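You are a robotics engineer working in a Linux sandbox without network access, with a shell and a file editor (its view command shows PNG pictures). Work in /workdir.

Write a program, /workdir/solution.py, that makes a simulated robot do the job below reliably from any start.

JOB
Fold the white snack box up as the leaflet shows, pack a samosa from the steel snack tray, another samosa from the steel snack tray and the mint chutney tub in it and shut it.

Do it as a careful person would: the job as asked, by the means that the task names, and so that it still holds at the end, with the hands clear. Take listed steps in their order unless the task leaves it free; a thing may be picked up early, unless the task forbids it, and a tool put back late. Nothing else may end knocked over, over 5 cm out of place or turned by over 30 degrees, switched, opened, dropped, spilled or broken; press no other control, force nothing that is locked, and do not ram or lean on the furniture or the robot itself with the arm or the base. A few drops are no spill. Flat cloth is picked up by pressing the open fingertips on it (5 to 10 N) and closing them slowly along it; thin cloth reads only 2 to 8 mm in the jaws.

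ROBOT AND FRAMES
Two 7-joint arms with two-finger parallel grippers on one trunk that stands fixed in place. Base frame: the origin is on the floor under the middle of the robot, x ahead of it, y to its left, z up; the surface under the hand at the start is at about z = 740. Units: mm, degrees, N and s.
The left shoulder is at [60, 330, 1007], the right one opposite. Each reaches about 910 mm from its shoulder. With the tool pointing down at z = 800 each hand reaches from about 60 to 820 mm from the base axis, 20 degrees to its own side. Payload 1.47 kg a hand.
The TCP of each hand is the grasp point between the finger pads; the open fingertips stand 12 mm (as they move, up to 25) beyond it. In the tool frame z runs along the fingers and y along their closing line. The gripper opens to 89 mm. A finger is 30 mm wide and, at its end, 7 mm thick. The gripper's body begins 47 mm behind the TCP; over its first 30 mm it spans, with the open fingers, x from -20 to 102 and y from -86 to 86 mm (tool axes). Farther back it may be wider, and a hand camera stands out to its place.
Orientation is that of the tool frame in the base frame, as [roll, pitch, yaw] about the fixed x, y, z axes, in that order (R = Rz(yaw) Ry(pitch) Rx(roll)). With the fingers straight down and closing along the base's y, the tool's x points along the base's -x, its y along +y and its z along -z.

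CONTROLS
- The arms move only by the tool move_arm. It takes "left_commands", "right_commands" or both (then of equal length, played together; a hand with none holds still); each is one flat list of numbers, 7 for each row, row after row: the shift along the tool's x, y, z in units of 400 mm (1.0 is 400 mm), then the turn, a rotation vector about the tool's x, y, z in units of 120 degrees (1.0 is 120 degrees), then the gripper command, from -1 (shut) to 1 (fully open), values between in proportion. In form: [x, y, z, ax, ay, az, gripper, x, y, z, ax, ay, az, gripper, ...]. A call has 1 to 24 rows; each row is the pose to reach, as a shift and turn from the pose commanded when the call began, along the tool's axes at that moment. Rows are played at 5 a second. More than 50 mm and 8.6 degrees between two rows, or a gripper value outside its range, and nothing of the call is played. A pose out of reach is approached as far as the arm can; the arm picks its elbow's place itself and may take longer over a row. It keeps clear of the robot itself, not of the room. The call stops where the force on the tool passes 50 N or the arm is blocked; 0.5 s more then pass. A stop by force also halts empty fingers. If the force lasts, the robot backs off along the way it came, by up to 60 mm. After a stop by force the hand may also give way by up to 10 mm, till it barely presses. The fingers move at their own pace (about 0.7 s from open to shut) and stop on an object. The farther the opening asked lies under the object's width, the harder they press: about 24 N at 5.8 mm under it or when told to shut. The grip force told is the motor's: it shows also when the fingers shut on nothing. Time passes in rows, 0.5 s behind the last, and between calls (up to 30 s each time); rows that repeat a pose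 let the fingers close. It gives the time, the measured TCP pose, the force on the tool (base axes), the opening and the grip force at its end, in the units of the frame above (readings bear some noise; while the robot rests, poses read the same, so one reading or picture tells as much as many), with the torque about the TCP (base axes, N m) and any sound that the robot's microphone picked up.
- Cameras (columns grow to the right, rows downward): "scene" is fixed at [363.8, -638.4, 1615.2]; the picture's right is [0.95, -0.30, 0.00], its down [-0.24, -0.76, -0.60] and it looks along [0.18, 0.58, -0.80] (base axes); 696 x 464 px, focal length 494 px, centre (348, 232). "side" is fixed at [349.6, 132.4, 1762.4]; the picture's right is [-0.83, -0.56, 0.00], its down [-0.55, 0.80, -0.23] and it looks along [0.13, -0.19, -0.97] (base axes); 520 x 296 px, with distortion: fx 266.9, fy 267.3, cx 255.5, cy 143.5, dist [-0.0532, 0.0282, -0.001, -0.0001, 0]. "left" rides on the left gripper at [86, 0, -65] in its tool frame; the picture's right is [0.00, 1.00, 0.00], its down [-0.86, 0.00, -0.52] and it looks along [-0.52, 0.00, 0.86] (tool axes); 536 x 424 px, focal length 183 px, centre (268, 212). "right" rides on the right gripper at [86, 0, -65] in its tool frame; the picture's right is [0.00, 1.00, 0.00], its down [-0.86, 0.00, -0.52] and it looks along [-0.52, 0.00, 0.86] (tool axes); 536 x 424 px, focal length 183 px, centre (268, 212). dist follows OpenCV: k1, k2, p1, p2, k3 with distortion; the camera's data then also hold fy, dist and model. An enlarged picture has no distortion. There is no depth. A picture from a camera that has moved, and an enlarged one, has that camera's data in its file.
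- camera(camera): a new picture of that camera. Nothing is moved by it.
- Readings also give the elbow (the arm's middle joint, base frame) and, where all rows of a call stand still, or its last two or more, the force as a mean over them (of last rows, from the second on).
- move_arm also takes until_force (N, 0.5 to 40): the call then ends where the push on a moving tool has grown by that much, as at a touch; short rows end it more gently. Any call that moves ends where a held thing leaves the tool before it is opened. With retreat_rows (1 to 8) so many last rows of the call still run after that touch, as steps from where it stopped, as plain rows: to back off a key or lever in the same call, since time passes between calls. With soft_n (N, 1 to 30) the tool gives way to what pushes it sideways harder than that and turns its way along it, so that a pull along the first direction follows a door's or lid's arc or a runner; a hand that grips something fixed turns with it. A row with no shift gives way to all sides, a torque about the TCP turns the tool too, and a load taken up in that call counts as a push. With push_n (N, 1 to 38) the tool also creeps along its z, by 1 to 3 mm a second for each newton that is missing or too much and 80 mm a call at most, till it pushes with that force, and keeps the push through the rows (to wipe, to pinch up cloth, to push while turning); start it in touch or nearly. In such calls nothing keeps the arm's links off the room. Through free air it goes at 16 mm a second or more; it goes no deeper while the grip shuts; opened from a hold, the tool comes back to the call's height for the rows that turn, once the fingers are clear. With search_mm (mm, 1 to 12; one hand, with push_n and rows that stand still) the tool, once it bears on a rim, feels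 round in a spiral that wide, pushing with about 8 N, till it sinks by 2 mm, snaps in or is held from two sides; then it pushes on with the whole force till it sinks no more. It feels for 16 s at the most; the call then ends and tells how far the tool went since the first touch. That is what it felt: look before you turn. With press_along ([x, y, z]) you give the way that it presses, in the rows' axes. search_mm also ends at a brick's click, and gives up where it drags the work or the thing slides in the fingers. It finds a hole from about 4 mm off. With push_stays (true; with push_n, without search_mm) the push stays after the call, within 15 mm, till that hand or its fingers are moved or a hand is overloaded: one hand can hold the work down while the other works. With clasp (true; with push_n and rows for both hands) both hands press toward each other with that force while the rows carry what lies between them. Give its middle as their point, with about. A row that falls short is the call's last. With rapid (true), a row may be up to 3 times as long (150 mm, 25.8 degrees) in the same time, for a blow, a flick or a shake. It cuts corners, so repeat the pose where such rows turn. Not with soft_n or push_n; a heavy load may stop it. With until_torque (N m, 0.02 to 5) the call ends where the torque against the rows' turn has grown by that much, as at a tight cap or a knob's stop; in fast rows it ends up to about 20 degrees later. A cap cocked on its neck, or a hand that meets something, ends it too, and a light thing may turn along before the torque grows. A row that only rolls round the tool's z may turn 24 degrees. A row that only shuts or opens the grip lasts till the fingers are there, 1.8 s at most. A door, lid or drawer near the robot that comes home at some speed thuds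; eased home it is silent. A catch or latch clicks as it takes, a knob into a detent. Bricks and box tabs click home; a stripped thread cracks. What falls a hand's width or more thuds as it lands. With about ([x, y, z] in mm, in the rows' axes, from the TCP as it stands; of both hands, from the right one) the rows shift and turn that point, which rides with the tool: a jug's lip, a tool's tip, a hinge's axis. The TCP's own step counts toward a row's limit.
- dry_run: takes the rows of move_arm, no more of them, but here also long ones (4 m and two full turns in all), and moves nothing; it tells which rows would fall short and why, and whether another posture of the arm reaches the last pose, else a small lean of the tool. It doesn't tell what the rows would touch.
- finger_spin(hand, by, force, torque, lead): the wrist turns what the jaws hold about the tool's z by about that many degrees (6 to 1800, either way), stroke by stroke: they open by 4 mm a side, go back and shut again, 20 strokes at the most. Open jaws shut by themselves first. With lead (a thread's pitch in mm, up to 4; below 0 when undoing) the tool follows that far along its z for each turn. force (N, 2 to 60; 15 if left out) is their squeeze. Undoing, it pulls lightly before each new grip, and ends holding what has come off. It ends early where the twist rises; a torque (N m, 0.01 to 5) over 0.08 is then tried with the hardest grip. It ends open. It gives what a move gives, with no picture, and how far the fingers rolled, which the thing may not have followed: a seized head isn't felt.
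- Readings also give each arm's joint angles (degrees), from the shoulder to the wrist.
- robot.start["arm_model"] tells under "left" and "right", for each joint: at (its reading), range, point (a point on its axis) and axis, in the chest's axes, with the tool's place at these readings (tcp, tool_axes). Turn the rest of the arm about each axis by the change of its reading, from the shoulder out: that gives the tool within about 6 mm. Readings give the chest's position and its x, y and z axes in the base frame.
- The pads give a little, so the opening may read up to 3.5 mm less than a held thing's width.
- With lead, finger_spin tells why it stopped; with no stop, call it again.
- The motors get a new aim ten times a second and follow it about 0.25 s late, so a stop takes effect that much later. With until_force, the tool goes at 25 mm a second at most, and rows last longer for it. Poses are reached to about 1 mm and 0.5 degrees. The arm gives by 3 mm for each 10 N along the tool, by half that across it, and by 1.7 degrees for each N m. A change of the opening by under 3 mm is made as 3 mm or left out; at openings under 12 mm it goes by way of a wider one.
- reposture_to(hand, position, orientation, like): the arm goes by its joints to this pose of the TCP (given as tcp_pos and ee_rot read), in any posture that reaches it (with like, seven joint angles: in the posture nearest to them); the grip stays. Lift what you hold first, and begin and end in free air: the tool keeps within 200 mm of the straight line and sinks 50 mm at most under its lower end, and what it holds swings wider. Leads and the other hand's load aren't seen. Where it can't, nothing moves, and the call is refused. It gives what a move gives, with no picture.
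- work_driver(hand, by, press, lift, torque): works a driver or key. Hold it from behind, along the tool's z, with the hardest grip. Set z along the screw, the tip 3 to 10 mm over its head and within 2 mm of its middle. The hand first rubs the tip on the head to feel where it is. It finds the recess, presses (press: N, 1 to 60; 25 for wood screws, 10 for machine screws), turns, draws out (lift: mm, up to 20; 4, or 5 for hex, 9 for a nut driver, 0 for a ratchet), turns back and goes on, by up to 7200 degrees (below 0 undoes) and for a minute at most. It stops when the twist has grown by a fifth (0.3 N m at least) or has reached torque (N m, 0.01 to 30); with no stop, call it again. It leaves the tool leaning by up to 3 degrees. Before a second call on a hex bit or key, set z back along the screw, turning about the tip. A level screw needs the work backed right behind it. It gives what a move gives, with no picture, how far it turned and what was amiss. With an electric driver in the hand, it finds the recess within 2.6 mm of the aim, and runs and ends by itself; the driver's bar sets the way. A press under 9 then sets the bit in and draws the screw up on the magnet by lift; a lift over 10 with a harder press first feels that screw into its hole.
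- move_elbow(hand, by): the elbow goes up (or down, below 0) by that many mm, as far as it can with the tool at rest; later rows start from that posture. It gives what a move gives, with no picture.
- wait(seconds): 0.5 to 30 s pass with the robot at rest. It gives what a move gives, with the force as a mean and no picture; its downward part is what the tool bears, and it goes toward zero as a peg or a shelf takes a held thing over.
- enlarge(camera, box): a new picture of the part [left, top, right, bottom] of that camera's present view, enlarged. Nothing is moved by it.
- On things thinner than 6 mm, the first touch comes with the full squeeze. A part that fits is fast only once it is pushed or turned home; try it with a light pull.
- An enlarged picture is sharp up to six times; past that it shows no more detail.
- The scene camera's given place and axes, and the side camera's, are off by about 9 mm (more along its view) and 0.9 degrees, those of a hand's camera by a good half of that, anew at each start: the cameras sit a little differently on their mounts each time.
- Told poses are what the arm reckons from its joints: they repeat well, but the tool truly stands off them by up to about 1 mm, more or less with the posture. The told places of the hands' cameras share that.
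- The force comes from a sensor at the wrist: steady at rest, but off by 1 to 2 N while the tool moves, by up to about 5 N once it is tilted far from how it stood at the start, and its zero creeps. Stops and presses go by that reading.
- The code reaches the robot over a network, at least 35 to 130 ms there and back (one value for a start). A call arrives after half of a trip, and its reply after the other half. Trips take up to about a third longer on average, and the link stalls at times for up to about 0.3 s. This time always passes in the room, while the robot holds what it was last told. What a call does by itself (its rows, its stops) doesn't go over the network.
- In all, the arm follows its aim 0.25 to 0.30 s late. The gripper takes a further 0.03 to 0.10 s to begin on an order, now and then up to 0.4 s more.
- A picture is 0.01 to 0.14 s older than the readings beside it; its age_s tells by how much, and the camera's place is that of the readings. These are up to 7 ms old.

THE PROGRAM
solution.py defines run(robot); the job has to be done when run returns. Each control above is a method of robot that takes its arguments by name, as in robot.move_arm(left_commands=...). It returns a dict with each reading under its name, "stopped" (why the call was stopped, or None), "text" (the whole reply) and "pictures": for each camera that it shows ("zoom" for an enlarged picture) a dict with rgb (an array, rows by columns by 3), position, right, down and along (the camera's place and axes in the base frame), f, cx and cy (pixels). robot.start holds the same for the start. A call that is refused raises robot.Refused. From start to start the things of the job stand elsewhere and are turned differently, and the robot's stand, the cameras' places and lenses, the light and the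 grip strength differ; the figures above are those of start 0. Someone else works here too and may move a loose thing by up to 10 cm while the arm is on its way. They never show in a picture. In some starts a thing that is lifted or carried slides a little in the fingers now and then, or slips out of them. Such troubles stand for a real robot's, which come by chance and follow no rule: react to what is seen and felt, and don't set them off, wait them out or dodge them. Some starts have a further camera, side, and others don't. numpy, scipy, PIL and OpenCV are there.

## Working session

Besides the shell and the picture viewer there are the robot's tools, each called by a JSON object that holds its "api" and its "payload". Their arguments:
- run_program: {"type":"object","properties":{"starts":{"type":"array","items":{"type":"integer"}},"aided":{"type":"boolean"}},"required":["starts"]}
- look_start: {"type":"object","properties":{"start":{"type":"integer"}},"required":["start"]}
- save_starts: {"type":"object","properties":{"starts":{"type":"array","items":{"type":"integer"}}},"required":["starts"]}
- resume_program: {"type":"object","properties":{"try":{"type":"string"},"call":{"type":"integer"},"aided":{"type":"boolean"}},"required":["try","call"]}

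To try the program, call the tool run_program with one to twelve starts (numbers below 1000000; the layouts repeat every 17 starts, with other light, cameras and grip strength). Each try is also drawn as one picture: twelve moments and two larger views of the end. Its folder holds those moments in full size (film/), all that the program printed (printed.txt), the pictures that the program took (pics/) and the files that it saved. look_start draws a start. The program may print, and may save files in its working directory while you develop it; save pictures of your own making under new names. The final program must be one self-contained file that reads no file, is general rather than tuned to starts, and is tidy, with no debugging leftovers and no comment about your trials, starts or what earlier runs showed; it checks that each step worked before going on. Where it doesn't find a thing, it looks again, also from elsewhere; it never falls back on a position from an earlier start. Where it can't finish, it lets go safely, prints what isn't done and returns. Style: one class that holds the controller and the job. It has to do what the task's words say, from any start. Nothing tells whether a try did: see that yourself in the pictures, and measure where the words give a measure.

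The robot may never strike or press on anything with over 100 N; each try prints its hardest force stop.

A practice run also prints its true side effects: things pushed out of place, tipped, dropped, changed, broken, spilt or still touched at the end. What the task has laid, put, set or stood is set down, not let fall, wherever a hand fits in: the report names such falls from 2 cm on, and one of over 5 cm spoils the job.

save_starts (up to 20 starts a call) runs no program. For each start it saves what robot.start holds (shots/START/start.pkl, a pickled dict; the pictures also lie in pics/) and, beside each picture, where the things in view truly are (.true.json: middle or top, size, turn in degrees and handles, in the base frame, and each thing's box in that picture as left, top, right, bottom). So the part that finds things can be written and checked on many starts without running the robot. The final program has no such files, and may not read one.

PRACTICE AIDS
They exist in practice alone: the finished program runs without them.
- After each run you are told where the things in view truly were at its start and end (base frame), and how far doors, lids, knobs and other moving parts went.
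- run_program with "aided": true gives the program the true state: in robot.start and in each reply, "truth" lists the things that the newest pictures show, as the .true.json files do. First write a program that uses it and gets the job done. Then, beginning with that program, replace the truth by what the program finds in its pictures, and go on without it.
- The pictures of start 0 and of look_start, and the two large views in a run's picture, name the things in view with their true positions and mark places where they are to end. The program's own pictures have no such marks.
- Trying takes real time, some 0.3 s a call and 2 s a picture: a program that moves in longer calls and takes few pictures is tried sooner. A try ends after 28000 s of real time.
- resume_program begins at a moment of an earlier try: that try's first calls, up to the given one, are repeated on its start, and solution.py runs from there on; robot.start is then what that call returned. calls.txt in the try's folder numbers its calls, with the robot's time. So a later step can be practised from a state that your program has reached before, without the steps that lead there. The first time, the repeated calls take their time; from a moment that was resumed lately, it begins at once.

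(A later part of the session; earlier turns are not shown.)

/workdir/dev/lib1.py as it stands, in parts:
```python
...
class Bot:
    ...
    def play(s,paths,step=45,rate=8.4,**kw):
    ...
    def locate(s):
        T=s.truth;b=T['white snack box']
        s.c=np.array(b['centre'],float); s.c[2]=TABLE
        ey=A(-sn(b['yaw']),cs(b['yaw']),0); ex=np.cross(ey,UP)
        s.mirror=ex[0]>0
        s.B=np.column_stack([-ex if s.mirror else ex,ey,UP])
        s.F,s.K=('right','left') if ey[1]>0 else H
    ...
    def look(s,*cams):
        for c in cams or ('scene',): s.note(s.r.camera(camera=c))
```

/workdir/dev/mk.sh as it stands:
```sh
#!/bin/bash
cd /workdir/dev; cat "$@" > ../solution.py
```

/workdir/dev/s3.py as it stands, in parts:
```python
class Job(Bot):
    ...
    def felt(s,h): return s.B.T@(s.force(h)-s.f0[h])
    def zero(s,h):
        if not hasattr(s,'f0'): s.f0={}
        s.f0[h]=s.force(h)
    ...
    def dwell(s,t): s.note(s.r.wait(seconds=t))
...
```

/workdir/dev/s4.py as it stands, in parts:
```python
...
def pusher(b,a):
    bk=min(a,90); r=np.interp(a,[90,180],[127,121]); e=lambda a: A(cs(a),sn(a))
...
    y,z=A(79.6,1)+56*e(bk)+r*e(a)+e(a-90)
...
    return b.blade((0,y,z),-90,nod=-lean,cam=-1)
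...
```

```bash
cd /workdir; cat dev/s3.py; echo ------------; cat dev/s4.py; echo -----------; cat dev/e23.py; echo ----------; cat dev/e22.py
```

```text
class Job(Bot):
    def park(s,h):
        y=-230 if h==s.F else 210
        return s.tool((0,y,110),0,90*np.sign(y),40)
    def felt(s,h): return s.B.T@(s.force(h)-s.f0[h])
    def zero(s,h):
        if not hasattr(s,'f0'): s.f0={}
        s.f0[h]=s.force(h)
    def bear(s,h,way,force,give=0.35,most=3,tries=8):
        for i in range(tries):
            miss=force+s.felt(h)@way
            if miss<0.15*force: return True
            s.play({h:[(s.p[h]+s.B@way*np.clip(miss*give,.4,most),)]},step=1.5)
        print('bear failed',s.felt(h)); return False
    def hold(s,h,x,y,u,cam,force=24,w=46):
        at=lambda z: s.tool((x+w/2*cs(u),y+w/2*sn(u),z),u,cam,w)
        s.travel({h:at(4)},height=120); s.zero(h)
        s.play({h:[(None,)]*8},push_n=force,push_stays=True,soft_n=1.5); s.show('hold')
    def rise(s,h,z=100):
        s.play({h:[(A(*s.p[h][:2],TABLE+z),)]}); e=s.pos(h)-s.p[h]
        if np.linalg.norm(e)>1.5: s.sync(h); s.play({h:[(A(*s.p[h][:2],TABLE+z),)]})
    def blade(s,at,u,w=16,nod=0,cam=1):
        d=s.B@A(cs(u),sn(u),0); x=d*cs(nod)-UP*sn(nod); z=-UP*cs(nod)-d*sn(nod)
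        return (s.P(*at)-15*x-z*tip_length(w),np.column_stack([cam*x,np.cross(z,cam*x),z]),w)
    def lift(s,h,x,y,u,radius,w=16,nod=12,top=30,cam=1):
        """u: push heading"""
        d=A(cs(u),sn(u),0)
        at=lambda i,z: s.blade((x+i*d[0],y+i*d[1],z),u,w,nod,cam)
        where=lambda: s.B.T@(s.pos(h)-at(0,0)[0])
        s.travel({h:at(-5,4)},height=120)
        for attempt in range(8):
            s.zero(h)
            s.play({h:[at(-5,-4)]},step=1,until_force=2.5)
            s.play({h:[(None,)]*7},push_n=5,press_along=[float(v) for v in s.R[h].T@s.B@d]); c=s.felt(h)
            i=where()@d; z=where()[2]
            arc=lambda angles: [at(i+radius-(radius-2)*cs(a),z+(radius-2*a/45)*sn(a)) for a in angles]
            s.play({h:arc([0,5,10,15])},step=1.2); e=s.felt(h)
            print('lift',c,'i%.1f z%.1f'%(i,z),e,s.ang())
            if -e@d>1.0: break
            s.play({h:[at(-5,15),at(-5,4)]})
        else: raise SystemExit
        a=top; s.play({h:arc(range(20,top+1,5))},step=2); print(a,s.felt(h),s.ang())
        s.play({h:[at(i+radius*(1-cs(a))-10,radius*sn(a)),at(-4,radius*sn(a)-5),at(-4,10)]},step=8)
        return i
    def side(s,h,sg,y0,y):
        u=90+90*sg
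        i=s.lift(h,sg*152,y0,u,56)
        at=lambda x,y,z: s.blade((sg*x,y,z),u)
        s.play({h:[at(154,y0+15,2)]},step=8)
        s.play({h:[at(96-i+.5+56*cs(a),y0+15,56*sn(a)-12) for a in range(15,61,5)]},step=3); print('50',s.felt(h),s.ang())
        s.play({h:[at(110,y,36),at(96,y,33),at(72,y,29),at(63,y,20),at(58,y,12)]},step=7); s.dwell(5); print('side top',s.felt(h),s.ang())
        s.play({h:[at(63,y,20),at(72,y,29),at(90,y,35),at(125,y,66)]},step=15); print('side free',s.ang())
    def dwell(s,t): s.note(s.r.wait(seconds=t))
    def ear(s,h,sg,sy,yc=50,t=4):
        at=lambda x,y,z=32,w=60: s.tool((sg*x,sy*y,z),90+90*sg,90*sy,w)
        s.travel({h:at(72,124,10)},height=100); s.zero(h)
        s.play({h:[at(38,124,10),at(24,120,10),at(12,112,10)]},step=10); print('ear 45',s.felt(h),s.ang())
        s.play({h:[at(30,135,14),at(35,160,20,50),at(105,158,32,30),at(100,132,w=30)]},step=25)
        s.play({h:[at(106+36*cs(90+e),92+36*sn(90+e),w=np.interp(e,[30,90],[30,42])) for e in range(30,91,15)]+[at(68,80,w=32),at(69,62,w=28),at(73,yc,w=24)]},step=10)
        s.dwell(t); print('ear top',s.felt(h),s.ang())
        s.play({h:[at(68,60,w=29),at(68,80,w=29),at(68,96,40,w=29),at(68,100,70,w=29)]},step=15); print('ear free',s.ang())
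    def hook(s,a,top,inn,r,deep=0):
        e=lambda a: A(-cs(a),sn(a)); t=a+top+inn
        return A(-79.6,1)+56.2*e(a)+4.7*e(a+top)+r*e(t)+(1-deep)*e(t-90)
    def front(b,h,i=None):
        if i is None: i=b.lift(h,0,-193.5,90,56,top=55,cam=-1); b.show('lifted')
        at=lambda y,z,nod=0: b.blade((0,y+i,z),90,nod=nod,cam=-1)
        b.play({h:[at(-198,8)]},step=8)
        b.play({h:[at(*(b.hook(0,k/5,k*.8,53)-A(.5,14))) for k in range(20,61,10)]},step=3); print('60',b.felt(h),b.ang())
        prev=A(0,12,48,39,0,0)
        for q in ((30,12,48,39,0,0),(55,6,35,14,0,0),(90,4,32,12,0,8),(90,14,50,12,2,12),(90,35,48,12,2,12),(90,55,48,12,2,12)):
            b.play({h:[at(*b.hook(*v[:5]),v[5]) for v in [prev+(q-prev)*f for f in (.25,.5,.75,1)]]},step=5); prev=A(*q); print(q,b.felt(h),b.ang())
        b.dwell(3); print(b.felt(h),b.ang())
        b.play({h:[at(-68,72,12),at(-85,80,8),at(-110,85),at(-150,75)]},step=10); b.show('free')
    def roll(b,h,r=32):
        def at(y,z,w,lean=-15): return b.tool((0,y,z),90,180,w,lean)
        def pose(a,top,inn):
            t=a+top+inn; y,z=b.hook(a,top,inn,r)-A(6,1.5)*np.interp(t,[185,200],[1,0])
            lean=np.interp(t,[210,260],[-20,0])
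            yo=-79.6-56.2*cs(a)-np.interp(t,[160,195],[18,1.5])
            return at(y,z,40 if t<120 else max(0,(y-yo)/cs(lean)),lean)
        b.travel({h:at(-145,76,40,-20)},height=100); b.zero(h)
        prev=A(50,28,26); b.play({h:[pose(*prev)]},step=6); print('touch',b.felt(h),b.ang())
        for q in ((65,40,38),(80,48,44),(88,54,48),(90,62,50),(90,75,50),(90,88,52),(90,90,65),(90,90,80)):
            b.play({h:[pose(*(prev+(q-prev)*f)) for f in (.25,.5,.75,1)]},step=4); prev=A(*q); print(q,b.felt(h),b.last[h+'_grip_force'],b.ang())
            if np.linalg.norm(b.felt(h))>25: return
        b.play({h:[at(-77,24,0,0)]*3},step=3); print('pinch',b.felt(h),b.last[h+'_grip_force'],b.last[h+'_grip_width'],b.ang())
        b.play({h:[at(-62,24,30,0)]*2+[at(-62,80,30,0)]},step=10); b.show('free')
------------
def holdlid(b,h,y=152,nod=20,w=50,force=30):
    at=lambda z: b.tool((w/2,y+15*cs(nod),z+15*sn(nod)),0,-90,w,0,nod)
    b.travel({h:at(4)},height=110); b.zero(h)
    b.play({h:[(None,)]*8},push_n=force,push_stays=True,soft_n=1.5,press_along=[float(v) for v in b.R[h].T@-UP]); b.show('hold')
def crease(b,h,x,y,u,L,cam=1,zend=22):
    d=A(cs(u),sn(u),0)
    i=b.lift(h,x-L*d[0],y-L*d[1],u,L,cam=cam)
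    at=lambda s,z: b.blade((x-s*d[0],y-s*d[1],z),u,cam=cam,nod=np.interp(s,[20,50],[0,14]))
    b.play({h:[at(L+2,2)]},step=8)
    b.play({h:[at(-i+.5+L*cs(a),L*sn(a)-12) for a in range(15,61,5)]},step=3); print('60',b.felt(h),b.ang())
    b.play({h:[at(14,L*.64),at(0,L*.6),at(-22,L*.52),at(-33,22),at(-33,zend)]},step=7); print('over',b.felt(h),b.ang())
    b.dwell(4)
    b.play({h:[at(-33,22),at(-22,L*.52),at(-6,L*.62),at(29,L+10)]},step=15); print('free',b.ang())
def swing(b,pose,piv,frm,to,a):
    Q=turn(np.cross(b.B@A(*frm),b.B@A(*to)),a); c=b.P(*piv)
    return (c+Q@(pose[0]-c),Q@pose[1],pose[2])
def back(b,h):
    def grip(up,w):
        p=b.tool((-92.5+w/2,225,1+up),0,90,w,0,35)
        return swing(b,p,(-92.5,0,1),(0,0,1),(1,0,0),5)
    b.travel({h:grip(66,36)},height=110); b.play({h:[grip(22,36)]},step=15); b.zero(h)
    b.play({h:[grip(22,0)]}); print('grip',b.felt(h),b.last[h+'_grip_width'],b.last[h+'_grip_force'],b.ang())
    up=lambda a,u=22,w=0: swing(b,grip(u,w),(0,79.6,1),(0,1,0),(0,0,1),a)
    for a in (15,25,35,45,55,65):
        b.play({h:[up(a-5),up(a)]},step=10); print(a,b.felt(h),b.ang())
    b.dwell(2)
    b.play({h:[up(a) for a in (55,45,35,28,22)]},step=12); print('down',b.felt(h),b.ang())
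    b.play({h:[up(22,22,36)]}); b.play({h:[up(22,75,36)]},step=20); b.show('free')
def pusher(b,a):
    bk=min(a,90); r=np.interp(a,[90,180],[127,121]); e=lambda a: A(cs(a),sn(a))
    lean=np.interp(a,[168,180],[30,10]); over=24*np.maximum(0,sn(60-a))
    y,z=A(79.6,1)+56*e(bk)+r*e(a)+e(a-90)
    if a<60: y,z=A(79.6,1)+208*e(a)-24*e(60); z=max(z,18)
    return b.blade((0,y,z),-90,nod=-lean,cam=-1)
def upright(b,h):
    b.travel({h:b.blade((0,305,18),-90,nod=-30,cam=-1)},height=190); b.zero(h)
    for aa in (range(10,26,5),range(30,46,5),range(50,71,5),range(75,91,5)):
        b.play({h:[pusher(b,a) for a in aa]},step=12); print(aa,b.felt(h),b.ang())
    b.dwell(3)
    b.play({h:[pusher(b,a) for a in range(85,9,-5)]},step=20); b.show('free')
def shut(b,h,g):
    b.zero(h)
    b.play({h:[pusher(b,a) for a in range(15,131,5)]},step=16); print(130,b.felt(h),b.ang())
    for a in (140,150,160,168):
        b.play({h:[pusher(b,a-5),pusher(b,a)]},step=8); print(a,b.felt(h),b.ang())
        if np.linalg.norm(b.felt(h))>7: return
    b.play({g:[b.blade((0,-85,70),90,40,-18,-1),b.blade((0,-170,90),90,40,-18,-1)]})
    b.play({h:[pusher(b,a) for a in (172,176,180)]},step=8); print(a,b.felt(h),b.ang())
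    if b.truth['lid']['now']<70: return
    for f in (5,10,18):
        b.play({h:[(None,)]*6},push_n=f,push_stays=True); print(f,b.felt(h),b.tipat(h,0),b.ang())
    b.dwell(3); b.play({h:[pusher(b,a) for a in range(175,100,-5)]},step=10); b.show('free')
-----------
def run(robot):
    b=Job(robot); F,K=b.F,b.K
    b.play({F:[(None,)]*4},push_n=28,push_stays=True,press_along=[float(v) for v in b.R[F].T@-UP]); b.look(K,'scene'); b.locate()
    crease(b,K,92.5,250,180,49.5,zend=14); b.look(K,F,'scene'); b.locate()
    b.rise(K,120); b.travel({K:b.tool((0,340,110),0,90,40)}); b.rise(F,130); b.look(K,'scene'); b.locate()
    b.hold(F,0,-45,0,-90,force=15); b.look(K,'scene'); b.locate()
    back(b,K); b.look(K,'scene'); b.locate(); upright(b,K); b.look(K,'scene'); b.locate()
    b.rise(F,130); b.look(F); b.locate(); b.travel({F:b.blade((0,-71.5,61.5),90,40,-18,-1)},height=120)
    shut(b,K,F); b.look(K,F,'scene'); b.dwell(10); b.look('scene'); b.show('end')
----------
def run(robot):
    b=Job(robot); F,K=b.F,b.K
    b.rise(K,120); b.travel({K:b.tool((0,300,110),0,90,40)}); b.look(K,'scene'); b.locate()
    holdlid(b,F); b.look(K); b.locate()
    crease(b,K,0,287,-90,50,-1); b.look(K); b.locate()
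    crease(b,K,-92.5,250,0,49.5,zend=14); b.look(K); b.locate()
    crease(b,K,92.5,250,180,49.5,zend=14); b.look(K,F,'scene'); b.locate()
    b.rise(K,120); b.travel({K:b.tool((0,340,110),0,90,40)}); b.rise(F,130); b.look(K,'scene'); b.locate()
    b.hold(F,0,-45,0,-90,force=15); b.look(K,'scene'); b.locate()
    back(b,K); b.look(K,'scene'); b.locate(); upright(b,K); b.look(K,'scene'); b.locate()
    b.rise(F,130); b.look(F); b.locate(); b.travel({F:b.blade((0,-71.5,61.5),90,40,-18,-1)},height=120)
    shut(b,K,F); b.look(K,F,'scene'); b.dwell(10); b.look('scene'); b.show('end')
```

{"api": "resume_program", "payload": {"try": "062_start8", "call": 162, "aided": true}}

```text
start 8: the program ran to its end; ended at 475 s after 80 calls; force stops 0; side effects: none; picture: runs/063_start8/film.png
truly, at the start (base frame, mm): white snack box middle [407.0, -139.0, 741.0], turned 172.0 degrees; samosa middle [629.0, 284.0, 754.0], turned -180.0 degrees; white snack box inside top [407.0, -140.0, 742.0], turned 172.0 degrees; samosa middle [623.0, 200.0, 754.0], turned -130.0 degrees; mint chutney tub middle [605.0, 114.0, 756.0], turned 172.0 degrees; white snack box left side middle [530.0, -155.0, 741.0], turned to 0.0 degrees (shut 90.0, open 0.0); white snack box left back ear middle [516.0, -261.0, 741.0], turned to 0.0 degrees (shut 90.0, open 0.0); white snack box left front ear middle [544.0, -50.0, 741.0], turned to -0.0 degrees (shut 90.0, open 0.0); white snack box back wall middle [393.0, -245.0, 741.0], turned to -0.0 degrees (shut 90.0, open 0.0); white snack box left lid wing middle [492.0, -368.0, 741.0], turned to 0.0 degrees (shut 90.0, open 0.0); snack box leaflet middle [807.0, -105.0, 873.0], turned -90.0 degrees; white snack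 box front wall middle [422.0, -32.0, 741.0], turned to -0.0 degrees (shut 90.0, open 0.0); white snack box lid middle [379.0, -348.0, 741.0], turned to 0.0 degrees (shut 90.0, open 0.0); white snack box wall top middle [426.0, -2.0, 741.0], turned to -0.0 degrees (shut 90.0, open 0.0); steel snack tray middle [617.0, 203.0, 746.0], turned 172.0 degrees; white snack box inner wall middle [430.0, 28.0, 741.0], turned to -0.0 degrees (shut 90.0, open 0.0)
truly, at the end (base frame, mm): white snack box middle [406.0, -134.0, 741.0], turned 172.0 degrees; samosa middle [629.0, 284.0, 754.0], turned -180.0 degrees; samosa middle [623.0, 200.0, 754.0], turned -130.0 degrees; mint chutney tub middle [605.0, 114.0, 756.0], turned 172.0 degrees; white snack box wall top middle [417.0, -58.0, 797.0], turned to 87.6 degrees (shut 90.0, open 0.0); white snack box front wall middle [417.0, -55.0, 769.0], turned to 89.5 degrees (shut 90.0, open 0.0); white snack box lid flap middle [416.0, -64.0, 775.0], turned to 88.5 degrees (shut 90.0, open 0.0); white snack box lid middle [405.0, -140.0, 798.0], turned to 91.3 degrees (shut 90.0, open 0.0); white snack box back wall middle [394.0, -214.0, 769.0], turned to 87.8 degrees (shut 90.0, open 0.0); white snack box right back ear middle [329.0, -201.0, 768.0], turned to 89.6 degrees (shut 90.0, open 0.0); white snack box left lid wing middle [496.0, -149.0, 776.0], turned to 93.9 degrees (shut 90.0, open 0.0); white snack box right lid wing middle [314.0, -122.0, 776.0], turned to 90.9 degrees (shut 90.0, open 0.0); white snack box left side middle [501.0, -148.0, 769.0], turned to 90.3 degrees (shut 90.0, open 0.0); white snack box right side middle [311.0, -121.0, 769.0], turned to 90.9 degrees (shut 90.0, open 0.0); steel snack tray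 middle [617.0, 203.0, 746.0], turned 172.0 degrees; snack box leaflet middle [807.0, -105.0, 873.0], turned -90.0 degrees
truly, parts that move: white snack box left side turns from 90 (shut) to 0 (open) degrees: 0 at the start, 0 to 90.5 on the way, 90.3 at the end; white snack box left back ear turns from 90 (shut) to 0 (open) degrees: 0 at the start, 0 to 90.1 on the way, 89.5 at the end; white snack box left front ear turns from 90 (shut) to 0 (open) degrees: -0 at the start, -0 to -0 on the way, -0 at the end; white snack box back wall turns from 90 (shut) to 0 (open) degrees: -0 at the start, -0.2 to 90.5 on the way, 87.8 at the end; white snack box left lid wing turns from 90 (shut) to 0 (open) degrees: 0 at the start, 0 to 162.9 on the way, 93.9 at the end; white snack box front wall turns from 90 (shut) to 0 (open) degrees: -0 at the start, -0 to 89.5 on the way, 89.5 at the end; white snack box lid turns from 90 (shut) to 0 (open) degrees: 0 at the start, -0.8 to 92.2 on the way, 91.3 at the end; white snack box wall top turns from 90 (shut) to 0 (open) degrees: -0 at the start, -0 to 88.1 on the way, 87.6 at the end
:88 FLW:94 FS:90 flap:86 NBE:89 NLW:91 NS:91 top:88 @406,-139,741 y172 t0
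range(10, 26, 5) [-0.1  0.3 -0.1] || back:22 front:90 inn:92 FBE:88 FLW:94 FS:90 flap:86 NBE:89 NLW:91 NS:91 top:88 @406,-139,741 y172 t0
range(30, 46, 5) [ 0.1  0.3 -0.1] || back:22 front:90 inn:92 FBE:88 FLW:94 FS:90 lid:3 flap:86 NBE:89 NLW:91 NS:91 top:88 @406,-139,741 y172 t0
range(50, 71, 5) [0.  0.6 0.2] || back:65 front:90 inn:92 FBE:89 FLW:94 FS:90 lid:8 flap:86 NBE:89 NLW:91 NS:91 top:88 @406,-139,741 y172 t0
range(75, 91, 5) [ 0.2  0.4 -0.2] || back:85 front:90 inn:92 FBE:89 FLW:94 FS:90 lid:8 flap:86 NBE:89 NLW:91 NS:91 top:88 @406,-139,741 y172 t0
free t427 | l [ 21.8 -44.1   2.1] F[ 1.1 -0.7 15. ] w47 | r [  7.8 285.9  11.3] F[0.5 0.6 0.3] w16 || back:32 front:90 inn:92 FBE:88 FLW:94 FS:90 flap:86 NBE:89 NLW:91 NS:91 top:88 @406,-139,741 y172 t0
130 [-0.   0.1  0.3] || back:90 front:90 inn:92 FBE:90 FLW:94 FS:90 lid:38 flap:86 NBE:90 NLW:91 NS:91 top:88 @407,-135,741 y172 t0
140 [-0.3  0.4  0.7] || back:90 front:90 inn:92 FBE:90 FLW:94 FS:90 lid:48 flap:86 NBE:90 NLW:91 NS:91 top:88 @407,-135,741 y172 t0
150 [0.3 1.2 1.2] || back:90 front:90 inn:92 FBE:90 FLW:94 FS:90 lid:58 flap:87 NBE:90 NLW:91 NS:91 top:88 @407,-135,741 y172 t0
160 [0.3 0.5 0.7] || back:90 front:90 inn:92 FBE:90 FLW:94 FS:90 lid:72 flap:106 NBE:90 NLW:91 NS:91 top:88 @407,-135,741 y172 t0
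168 [1.  1.5 3.1] || back:90 front:90 inn:92 FBE:90 FLW:94 FS:90 lid:82 flap:113 NBE:90 NLW:91 NS:91 top:88 @407,-135,741 y172 t0
168 [0.7 0.1 3.9] || back:90 front:90 inn:92 FBE:90 FLW:94 FS:90 lid:92 flap:88 NBE:90 NLW:91 NS:91 top:88 @407,-135,741 y172 t0
5 [ 0.6 -0.4  2.9] [  8.  -27.1  57.2] || back:90 front:90 inn:92 FBE:90 FLW:94 FS:90 lid:92 flap:88 NBE:90 NLW:91 NS:91 top:88 @407,-135,741 y172 t0
10 [3.2 1.9 9.8] [  7.9 -27.6  56.8] || back:90 front:90 inn:92 FBE:90 FLW:94 FS:90 lid:92 flap:88 NBE:90 NLW:91 NS:91 top:88 @407,-135,741 y172 t0
18 [ 4.1  2.3 15.7] [  7.2 -27.9  56.6] || back:90 front:90 inn:92 FBE:90 FLW:94 FS:90 lid:92 flap:88 NBE:90 NLW:91 NS:91 top:88 @408,-134,741 y172 t0
free t464 | l [  19.4 -183.9   85.4] F[ 0.2 -1.2 -0.6] w40 | r [  8.7  61.1 163.5] F[0.7 0.5 0.3] w16 || back:88 front:90 inn:92 FBE:90 FLW:94 FS:90 lid:91 flap:88 NBE:90 NLW:91 NS:91 top:88 @406,-134,741 y172 t0
end t475 | l [  19.4 -183.9   85.4] F[ 0.1 -1.3 -0.5] w40 | r [  8.8  60.9 163.4] F[0.5 0.6 0.4] w16 || back:88 front:90 inn:92 FBE:90 FLW:94 FS:90 lid:91 flap:88 NBE:90 NLW:91 NS:91 top:88 @406,-134,741 y172 t0
```

```bash
cd /workdir; grep -n "HEARD\|click" runs/063_start8/printed.txt; cut -c1-220 runs/063_start8/printed.txt | head -60; tail -30 runs/063_start8/calls.txt | cut -c1-200
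```

```text
lift [ 4.7 -2.3  2.8] i0.0 z-4.6 [ 6.3 -0.7 -0.7] || inn:91 FBE:88 FLW:94 FS:90 flap:87 NBE:88 NLW:14 NS:91 top:88 @407,-143,741 y171 t0
30 [ 7.1 -0.6  1.4] || inn:91 FBE:88 FLW:94 FS:90 flap:87 NBE:88 NLW:29 NS:91 top:88 @407,-143,741 y171 t0
60 [3.6 1.4 1.8] || inn:91 FBE:88 FLW:94 FS:90 flap:87 NBE:88 NLW:57 NS:91 top:88 @408,-143,741 y172 t0
over [-0.1  0.4  2. ] || inn:91 FBE:88 FLW:94 FS:90 flap:87 NBE:88 NLW:157 NS:91 top:88 @408,-143,741 y172 t0
free || inn:91 FBE:88 FLW:94 FS:90 flap:87 NBE:88 NLW:91 NS:91 top:88 @408,-143,741 y172 t0
hold t384 | l [ 20.9 -43.8   2.1] F[ 1.1 -2.  15.4] w47 | r [ -3.4 344.8 110.2] F[0.4 0.5 0.1] w40 || front:90 inn:92 FBE:88 FLW:94 FS:90 flap:86 NBE:88 NLW:91 NS:91 top:88 @405,-138,741 y172 t0
grip [ 0.2 -0.6 -0.2] 2.0 24.1 || front:90 inn:92 FBE:88 FLW:95 FS:90 flap:86 NBE:88 NLW:91 NS:91 top:88 @406,-138,741 y172 t0
15 [ 0.6 -0.6 -1.7] || back:15 front:90 inn:92 FBE:88 FLW:95 FS:90 lid:1 flap:86 NBE:88 NLW:91 NS:91 top:88 @406,-139,741 y172 t0
25 [ 1.2  0.6 -2.2] || back:24 front:90 inn:92 FBE:88 FLW:95 FS:90 lid:1 flap:86 NBE:88 NLW:91 NS:91 top:88 @406,-139,741 y172 t0
35 [ 1.1  1.5 -1.6] || back:35 front:90 inn:92 FBE:88 FLW:95 FS:90 flap:86 NBE:88 NLW:91 NS:91 top:88 @406,-139,741 y172 t0
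45 [ 0.8  1.9 -0.8] || back:45 front:90 inn:92 FBE:88 FLW:95 FS:90 flap:86 NBE:88 NLW:91 NS:91 top:88 @406,-139,741 y172 t0
55 [0.6 2.6 1.6] || back:56 front:90 inn:92 FBE:88 FLW:95 FS:90 flap:86 NBE:89 NLW:91 NS:91 top:88 @406,-139,741 y172 t0
65 [0.6 1.7 1. ] || back:65 front:90 inn:92 FBE:89 FLW:95 FS:90 flap:86 NBE:89 NLW:91 NS:91 top:88 @406,-139,741 y172 t0
down [-2.1  0.6  0.6] || back:22 front:90 inn:92 FBE:88 FLW:95 FS:90 flap:86 NBE:89 NLW:91 NS:91 top:88 @406,-139,741 y172 t0
free t406 | l [ 20.9 -43.3   2.2] F[ 0.6 -1.3 14.7] w47 | r [-68.4 187.1 123. ] F[0.6 0.5 0.5] w36 || back:22 front:90 inn:92 FBE:88 FLW:94 FS:90 flap:86 NBE:89 NLW:91 NS:91 top:88 @406,-139,741 y172 t0
range(10, 26, 5) [-0.1  0.3 -0.1] || back:22 front:90 inn:92 FBE:88 FLW:94 FS:90 flap:86 NBE:89 NLW:91 NS:91 top:88 @406,-139,741 y172 t0
range(30, 46, 5) [ 0.1  0.3 -0.1] || back:22 front:90 inn:92 FBE:88 FLW:94 FS:90 lid:3 flap:86 NBE:89 NLW:91 NS:91 top:88 @406,-139,741 y172 t0
range(50, 71, 5) [0.  0.6 0.2] || back:65 front:90 inn:92 FBE:89 FLW:94 FS:90 lid:8 flap:86 NBE:89 NLW:91 NS:91 top:88 @406,-139,741 y172 t0
range(75, 91, 5) [ 0.2  0.4 -0.2] || back:85 front:90 inn:92 FBE:89 FLW:94 FS:90 lid:8 flap:86 NBE:89 NLW:91 NS:91 top:88 @406,-139,741 y172 t0
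free t427 | l [ 21.8 -44.1   2.1] F[ 1.1 -0.7 15. ] w47 | r [  7.8 285.9  11.3] F[0.5 0.6 0.3] w16 || back:32 front:90 inn:92 FBE:88 FLW:94 FS:90 flap:86 NBE:89 NLW:91 NS:91 top:88 @406,-139,741 y172 t0
130 [-0.   0.1  0.3] || back:90 front:90 inn:92 FBE:90 FLW:94 FS:90 lid:38 flap:86 NBE:90 NLW:91 NS:91 top:88 @407,-135,741 y172 t0
140 [-0.3  0.4  0.7] || back:90 front:90 inn:92 FBE:90 FLW:94 FS:90 lid:48 flap:86 NBE:90 NLW:91 NS:91 top:88 @407,-135,741 y172 t0
150 [0.3 1.2 1.2] || back:90 front:90 inn:92 FBE:90 FLW:94 FS:90 lid:58 flap:87 NBE:90 NLW:91 NS:91 top:88 @407,-135,741 y172 t0
160 [0.3 0.5 0.7] || back:90 front:90 inn:92 FBE:90 FLW:94 FS:90 lid:72 flap:106 NBE:90 NLW:91 NS:91 top:88 @407,-135,741 y172 t0
168 [1.  1.5 3.1] || back:90 front:90 inn:92 FBE:90 FLW:94 FS:90 lid:82 flap:113 NBE:90 NLW:91 NS:91 top:88 @407,-135,741 y172 t0
168 [0.7 0.1 3.9] || back:90 front:90 inn:92 FBE:90 FLW:94 FS:90 lid:92 flap:88 NBE:90 NLW:91 NS:91 top:88 @407,-135,741 y172 t0
5 [ 0.6 -0.4  2.9] [  8.  -27.1  57.2] || back:90 front:90 inn:92 FBE:90 FLW:94 FS:90 lid:92 flap:88 NBE:90 NLW:91 NS:91 top:88 @407,-135,741 y172 t0
10 [3.2 1.9 9.8] [  7.9 -27.6  56.8] || back:90 front:90 inn:92 FBE:90 FLW:94 FS:90 lid:92 flap:88 NBE:90 NLW:91 NS:91 top:88 @407,-135,741 y172 t0
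18 [ 4.1  2.3 15.7] [  7.2 -27.9  56.6] || back:90 front:90 inn:92 FBE:90 FLW:94 FS:90 lid:92 flap:88 NBE:90 NLW:91 NS:91 top:88 @408,-134,741 y172 t0
free t464 | l [  19.4 -183.9   85.4] F[ 0.2 -1.2 -0.6] w40 | r [  8.7  61.1 163.5] F[0.7 0.5 0.3] w16 || back:88 front:90 inn:92 FBE:90 FLW:94 FS:90 lid:91 flap:88 NBE:90 NLW:91 NS:91 top:88 @406,-134,741 y172 t0
end t475 | l [  19.4 -183.9   85.4] F[ 0.1 -1.3 -0.5] w40 | r [  8.8  60.9 163.4] F[0.5 0.6 0.4] w16 || back:88 front:90 inn:92 FBE:90 FLW:94 FS:90 lid:91 flap:88 NBE:90 NLW:91 NS:91 top:88 @406,-134,741 y172 t0
213 414.4 s move_arm
214 417.0 s move_arm
215 419.3 s move_arm
216 422.8 s wait
217 426.7 s move_arm
218 426.7 s camera
219 426.8 s camera
220 428.1 s move_arm
221 429.0 s move_arm
222 429.1 s camera
223 431.4 s move_arm
224 435.4 s move_arm
225 439.4 s move_arm
226 440.8 s move_arm
227 442.2 s move_arm
228 443.7 s move_arm
229 444.9 s move_arm
230 446.9 s move_arm
231 448.1 s move_arm
232 449.9 s move_arm
233 451.8 s move_arm
234 453.6 s move_arm
235 457.2 s wait
236 460.6 s move_arm
237 464.2 s move_arm
238 464.2 s camera
239 464.3 s camera
240 464.4 s camera
241 475.0 s wait
242 475.1 s camera
```

View /workdir/runs/063_start8/film.png

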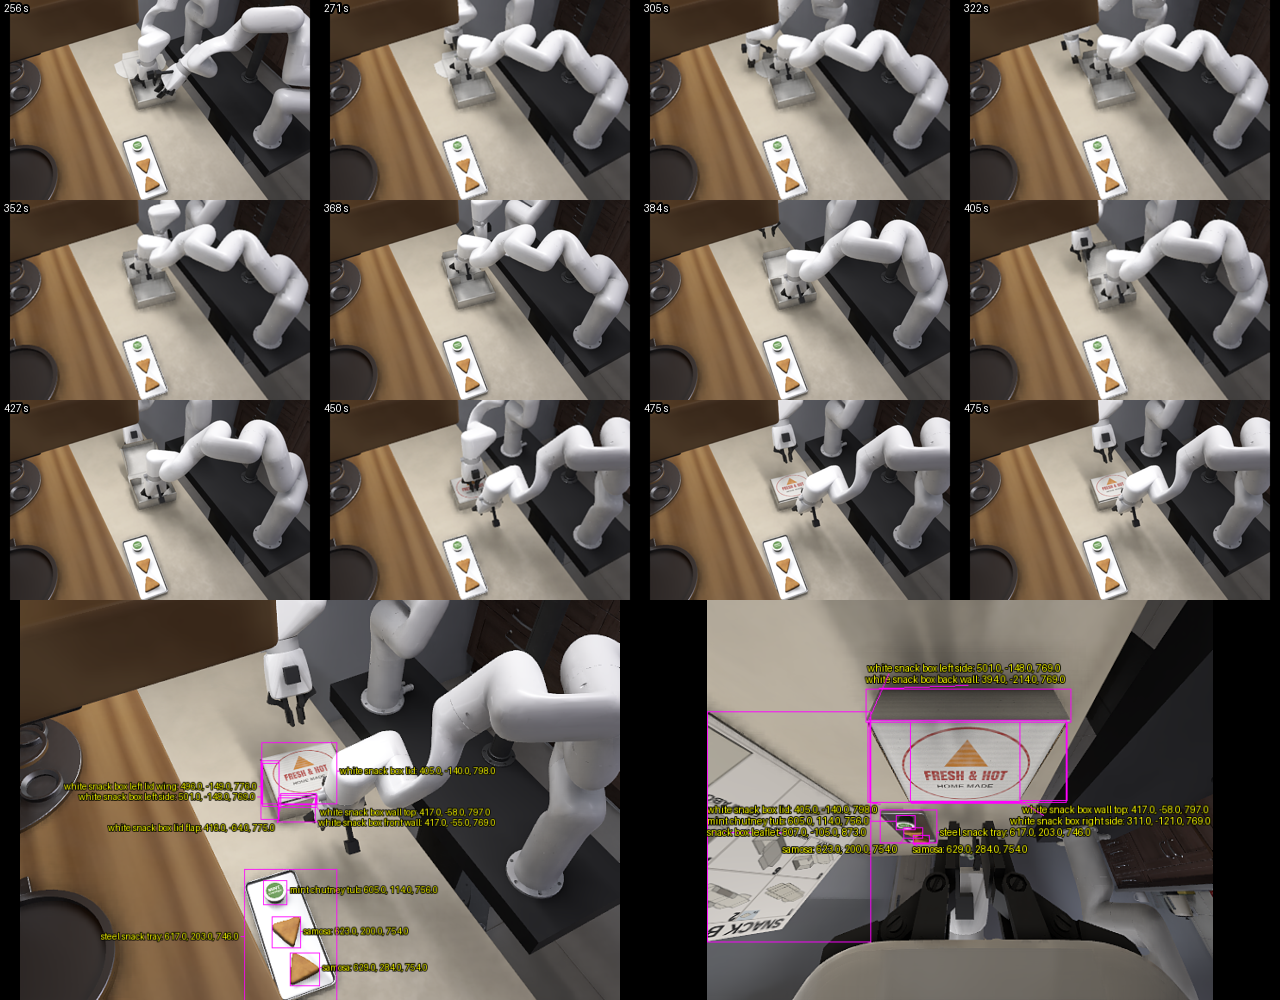

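```bash
cd /workdir/dev; cat > e24.py <<'E'
def fine(b):
    return ' '.join('%s %.1f'%(k,b.truth[k]['now']) for k in ('back wall','lid','lid flap','left lid wing','right lid wing') if k in b.truth)
def run(robot):
    b=Job(robot); F,K=b.F,b.K
    b.look(K,F,'scene'); b.locate(); b.zero(K)
    for a in (170,173,176,178,180):
        b.play({K:[pusher(b,a-1),pusher(b,a)]},step=4); b.dwell(1); print('push',a,b.felt(K),fine(b))
        b.play({K:[pusher(b,a-4),pusher(b,a-8),pusher(b,a-12)]},step=6); b.dwell(2); print('  off',b.felt(K),fine(b))
    b.play({K:[pusher(b,a) for a in range(165,120,-5)]},step=10)
    for i in range(3):
        b.dwell(20); b.look('scene'); print(fine(b))
E
sh mk.sh lib1.py s3.py s4.py e24.py
```

```text
(no output)
```

{"api": "resume_program", "payload": {"try": "063_start8", "call": 230, "aided": true}}

```text
start 8: the program ran to its end; ended at 457 s after 8 calls; force stops 1, the hardest at 50 N; side effects: snack box lid is still touched; picture: runs/064_start8/film.png
truly, at the start (base frame, mm): white snack box middle [407.0, -139.0, 741.0], turned 172.0 degrees; samosa middle [629.0, 284.0, 754.0], turned -180.0 degrees; white snack box inside top [407.0, -140.0, 742.0], turned 172.0 degrees; samosa middle [623.0, 200.0, 754.0], turned -130.0 degrees; mint chutney tub middle [605.0, 114.0, 756.0], turned 172.0 degrees; white snack box left side middle [530.0, -155.0, 741.0], turned to 0.0 degrees (shut 90.0, open 0.0); white snack box left back ear middle [516.0, -261.0, 741.0], turned to 0.0 degrees (shut 90.0, open 0.0); white snack box left front ear middle [544.0, -50.0, 741.0], turned to -0.0 degrees (shut 90.0, open 0.0); white snack box back wall middle [393.0, -245.0, 741.0], turned to -0.0 degrees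 (shut 90.0, open 0.0); white snack box left lid wing middle [492.0, -368.0, 741.0], turned to 0.0 degrees (shut 90.0, open 0.0); snack box leaflet middle [807.0, -105.0, 873.0], turned -90.0 degrees; white snack box front wall middle [422.0, -32.0, 741.0], turned to -0.0 degrees (shut 90.0, open 0.0); white snack box lid middle [379.0, -348.0, 741.0], turned to 0.0 degrees (shut 90.0, open 0.0); white snack box wall top middle [426.0, -2.0, 741.0], turned to -0.0 degrees (shut 90.0, open 0.0); steel snack tray middle [617.0, 203.0, 746.0], turned 172.0 degrees; white snack box inner wall middle [430.0, 28.0, 741.0], turned to -0.0 degrees (shut 90.0, open 0.0)
truly, at the end (base frame, mm): white snack box middle [415.0, -127.0, 741.0], turned 171.0 degrees; samosa middle [629.0, 284.0, 754.0], turned -180.0 degrees; samosa middle [623.0, 200.0, 754.0], turned -130.0 degrees; mint chutney tub middle [605.0, 114.0, 756.0], turned 172.0 degrees; white snack box lid middle [413.0, -137.0, 819.0], turned to 76.2 degrees (shut 90.0, open 0.0); white snack box lid flap middle [427.0, -50.0, 824.0], turned to 65.8 degrees (shut 90.0, open 0.0); white snack box wall top middle [427.0, -51.0, 797.0], turned to 87.4 degrees (shut 90.0, open 0.0); white snack box left lid wing middle [505.0, -141.0, 799.0], turned to 93.7 degrees (shut 90.0, open 0.0); white snack box right lid wing middle [324.0, -113.0, 799.0], turned to 90.8 degrees (shut 90.0, open 0.0); white snack box front wall middle [427.0, -49.0, 769.0], turned to 89.5 degrees (shut 90.0, open 0.0); white snack box back wall middle [402.0, -208.0, 769.0], turned to 86.7 degrees (shut 90.0, open 0.0); white snack box right side middle [320.0, -113.0, 769.0], turned to 90.9 degrees (shut 90.0, open 0.0); white snack box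 left side middle [509.0, -142.0, 769.0], turned to 90.3 degrees (shut 90.0, open 0.0); white snack box right back ear middle [337.0, -194.0, 768.0], turned to 89.5 degrees (shut 90.0, open 0.0); white snack box left back ear middle [469.0, -214.0, 769.0], turned to 89.5 degrees (shut 90.0, open 0.0); steel snack tray middle [617.0, 203.0, 746.0], turned 172.0 degrees
truly, parts that move: white snack box left side turns from 90 (shut) to 0 (open) degrees: 0 at the start, 0 to 90.4 on the way, 90.3 at the end; white snack box left back ear turns from 90 (shut) to 0 (open) degrees: 0 at the start, 0 to 90 on the way, 89.5 at the end; white snack box left front ear turns from 90 (shut) to 0 (open) degrees: -0 at the start, -0 to -0 on the way, -0 at the end; white snack box back wall turns from 90 (shut) to 0 (open) degrees: -0 at the start, -0.2 to 90.4 on the way, 86.7 at the end; white snack box left lid wing turns from 90 (shut) to 0 (open) degrees: 0 at the start, 0 to 95.2 on the way, 93.7 at the end; white snack box front wall turns from 90 (shut) to 0 (open) degrees: -0 at the start, -0 to 89.5 on the way, 89.5 at the end; white snack box lid turns from 90 (shut) to 0 (open) degrees: 0 at the start, -0.8 to 85 on the way, 76.2 at the end; white snack box wall top turns from 90 (shut) to 0 (open) degrees: -0 at the start, -0 to 87.9 on the way, 87.4 at the end
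push 170 [ 0.   0.6 -0.3] back wall 90.2 lid 85.0 lid flap 94.3 left lid wing 93.9 right lid wing 90.9
  off [-0.1  0.5 -0.4] back wall 86.6 lid 74.5 lid flap 87.2 left lid wing 93.9 right lid wing 90.9
STOPPED stopped in row 8 (right hand): the force on the tool passed its limit at 50 N (the readings are from after the stop); the commanded pose is now the measured one
 t457 | l [  19.6 -180.9   85.4] F[-0.2 -1.5 -0.7] w40 | r [  1.3 -26.1  90.9] F[ 1.   0.1 -1.1] w16 || back:87 front:90 FBE:90 FLW:94 FS:90 lid:76 flap:65 NBE:90 NLW:91 NS:91 top:87 @415,-127,741 y171 t0
```

```bash
cd /workdir/dev; cat > e24.py <<'E'
def fine(b):
    return ' '.join('%s %.1f'%(k,b.truth[k]['now']) for k in ('back wall','lid','lid flap','left lid wing','right lid wing') if k in b.truth)
def run(robot):
    b=Job(robot); F,K=b.F,b.K
    b.look(K,F,'scene'); b.locate(); b.zero(K)
    for a in (172,174,176,178,180):
        b.play({K:[pusher(b,a-1),pusher(b,a)]},step=4); b.dwell(1); print('push',a,b.felt(K),fine(b))
        b.play({K:[pusher(b,k) for k in range(a-1,166,-1)]},step=6); b.dwell(2); print('  off',b.felt(K),fine(b))
    b.play({K:[pusher(b,a) for a in range(165,120,-5)]},step=10)
    for i in range(3):
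        b.dwell(20); b.look('scene'); print(fine(b))
E
sh mk.sh lib1.py s3.py s4.py e24.py
```

```text
(no output)
```

{"api": "resume_program", "payload": {"try": "063_start8", "call": 230, "aided": true}}

```text
start 8: the program ran to its end; ended at 554 s after 30 calls; force stops 0; side effects: none; picture: runs/065_start8/film.png
truly, at the start (base frame, mm): white snack box middle [407.0, -139.0, 741.0], turned 172.0 degrees; samosa middle [629.0, 284.0, 754.0], turned -180.0 degrees; white snack box inside top [407.0, -140.0, 742.0], turned 172.0 degrees; samosa middle [623.0, 200.0, 754.0], turned -130.0 degrees; mint chutney tub middle [605.0, 114.0, 756.0], turned 172.0 degrees; white snack box left side middle [530.0, -155.0, 741.0], turned to 0.0 degrees (shut 90.0, open 0.0); white snack box left back ear middle [516.0, -261.0, 741.0], turned to 0.0 degrees (shut 90.0, open 0.0); white snack box left front ear middle [544.0, -50.0, 741.0], turned to -0.0 degrees (shut 90.0, open 0.0); white snack box back wall middle [393.0, -245.0, 741.0], turned to -0.0 degrees (shut 90.0, open 0.0); white snack box left lid wing middle [492.0, -368.0, 741.0], turned to 0.0 degrees (shut 90.0, open 0.0); snack box leaflet middle [807.0, -105.0, 873.0], turned -90.0 degrees; white snack box front wall middle [422.0, -32.0, 741.0], turned to -0.0 degrees (shut 90.0, open 0.0); white snack box lid middle [379.0, -348.0, 741.0], turned to 0.0 degrees (shut 90.0, open 0.0); white snack box wall top middle [426.0, -2.0, 741.0], turned to -0.0 degrees (shut 90.0, open 0.0); steel snack tray middle [617.0, 203.0, 746.0], turned 172.0 degrees; white snack box inner wall middle [430.0, 28.0, 741.0], turned to -0.0 degrees (shut 90.0, open 0.0)
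truly, at the end (base frame, mm): white snack box middle [408.0, -134.0, 741.0], turned 172.0 degrees; samosa middle [629.0, 284.0, 754.0], turned -180.0 degrees; samosa middle [623.0, 200.0, 754.0], turned -130.0 degrees; mint chutney tub middle [605.0, 114.0, 756.0], turned 172.0 degrees; white snack box wall top middle [418.0, -57.0, 797.0], turned to 87.6 degrees (shut 90.0, open 0.0); white snack box lid middle [407.0, -139.0, 796.0], turned to 92.9 degrees (shut 90.0, open 0.0); white snack box front wall middle [419.0, -55.0, 769.0], turned to 89.5 degrees (shut 90.0, open 0.0); white snack box inner wall middle [418.0, -60.0, 770.0], turned to 91.7 degrees (shut 90.0, open 0.0); white snack box lid flap middle [417.0, -63.0, 771.0], turned to 87.0 degrees (shut 90.0, open 0.0); white snack box back wall middle [397.0, -214.0, 769.0], turned to 87.9 degrees (shut 90.0, open 0.0); white snack box left lid wing middle [498.0, -148.0, 774.0], turned to 93.7 degrees (shut 90.0, open 0.0); white snack box right lid wing middle [316.0, -123.0, 774.0], turned to 90.9 degrees (shut 90.0, open 0.0); white snack box right side middle [313.0, -121.0, 769.0], turned to 90.9 degrees (shut 90.0, open 0.0); white snack box left side middle [503.0, -147.0, 769.0], turned to 90.3 degrees (shut 90.0, open 0.0); steel snack tray middle [617.0, 203.0, 746.0], turned 172.0 degrees; snack box leaflet middle [807.0, -105.0, 873.0], turned -90.0 degrees
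truly, parts that move: white snack box left side turns from 90 (shut) to 0 (open) degrees: 0 at the start, 0 to 90.3 on the way, 90.3 at the end; white snack box left back ear turns from 90 (shut) to 0 (open) degrees: 0 at the start, 0 to 0 on the way, 0 at the end; white snack box left front ear turns from 90 (shut) to 0 (open) degrees: -0 at the start, -0 to -0 on the way, -0 at the end; white snack box back wall turns from 90 (shut) to 0 (open) degrees: -0 at the start, -0 to 90.4 on the way, 87.9 at the end; white snack box left lid wing turns from 90 (shut) to 0 (open) degrees: 0 at the start, 0 to 93.9 on the way, 93.7 at the end; white snack box front wall turns from 90 (shut) to 0 (open) degrees: -0 at the start, -0 to 89.5 on the way, 89.5 at the end; white snack box lid turns from 90 (shut) to 0 (open) degrees: 0 at the start, 0 to 94.2 on the way, 92.9 at the end; white snack box wall top turns from 90 (shut) to 0 (open) degrees: -0 at the start, -0 to 87.6 on the way, 87.6 at the end
push 172 [0.  0.5 0.1] back wall 90.4 lid 86.7 lid flap 93.1 left lid wing 93.9 right lid wing 90.9
  off [-0.5  0.4  0.1] back wall 87.5 lid 85.1 lid flap 92.7 left lid wing 93.9 right lid wing 90.9
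push 174 [-0.3  0.1  0. ] back wall 88.7 lid 90.3 lid flap 89.7 left lid wing 93.8 right lid wing 90.9
  off [ 0.2  0.2 -0.7] back wall 87.7 lid 89.3 lid flap 90.2 left lid wing 93.8 right lid wing 90.9
push 176 [ 0.   0.4 -0.5] back wall 88.0 lid 92.6 lid flap 87.4 left lid wing 93.8 right lid wing 90.9
  off [-0.   0.1 -0.8] back wall 87.8 lid 91.5 lid flap 88.3 left lid wing 93.8 right lid wing 90.9
push 178 [-0.1  0.3  0. ] back wall 88.0 lid 94.1 lid flap 86.8 left lid wing 93.7 right lid wing 90.9
  off [-0.   0.2 -0.4] back wall 87.9 lid 92.3 lid flap 87.6 left lid wing 93.7 right lid wing 90.9
push 180 [1.  0.3 3.6] back wall 88.4 lid 93.9 lid flap 87.4 left lid wing 93.7 right lid wing 90.9
  off [-0.1  0.4 -0.9] back wall 87.9 lid 92.9 lid flap 87.0 left lid wing 93.7 right lid wing 90.9
back wall 87.9 lid 92.9 lid flap 87.0 left lid wing 93.7 right lid wing 90.9
back wall 87.9 lid 92.9 lid flap 87.0 left lid wing 93.7 right lid wing 90.9
back wall 87.9 lid 92.9 lid flap 87.0 left lid wing 93.7 right lid wing 90.9
```

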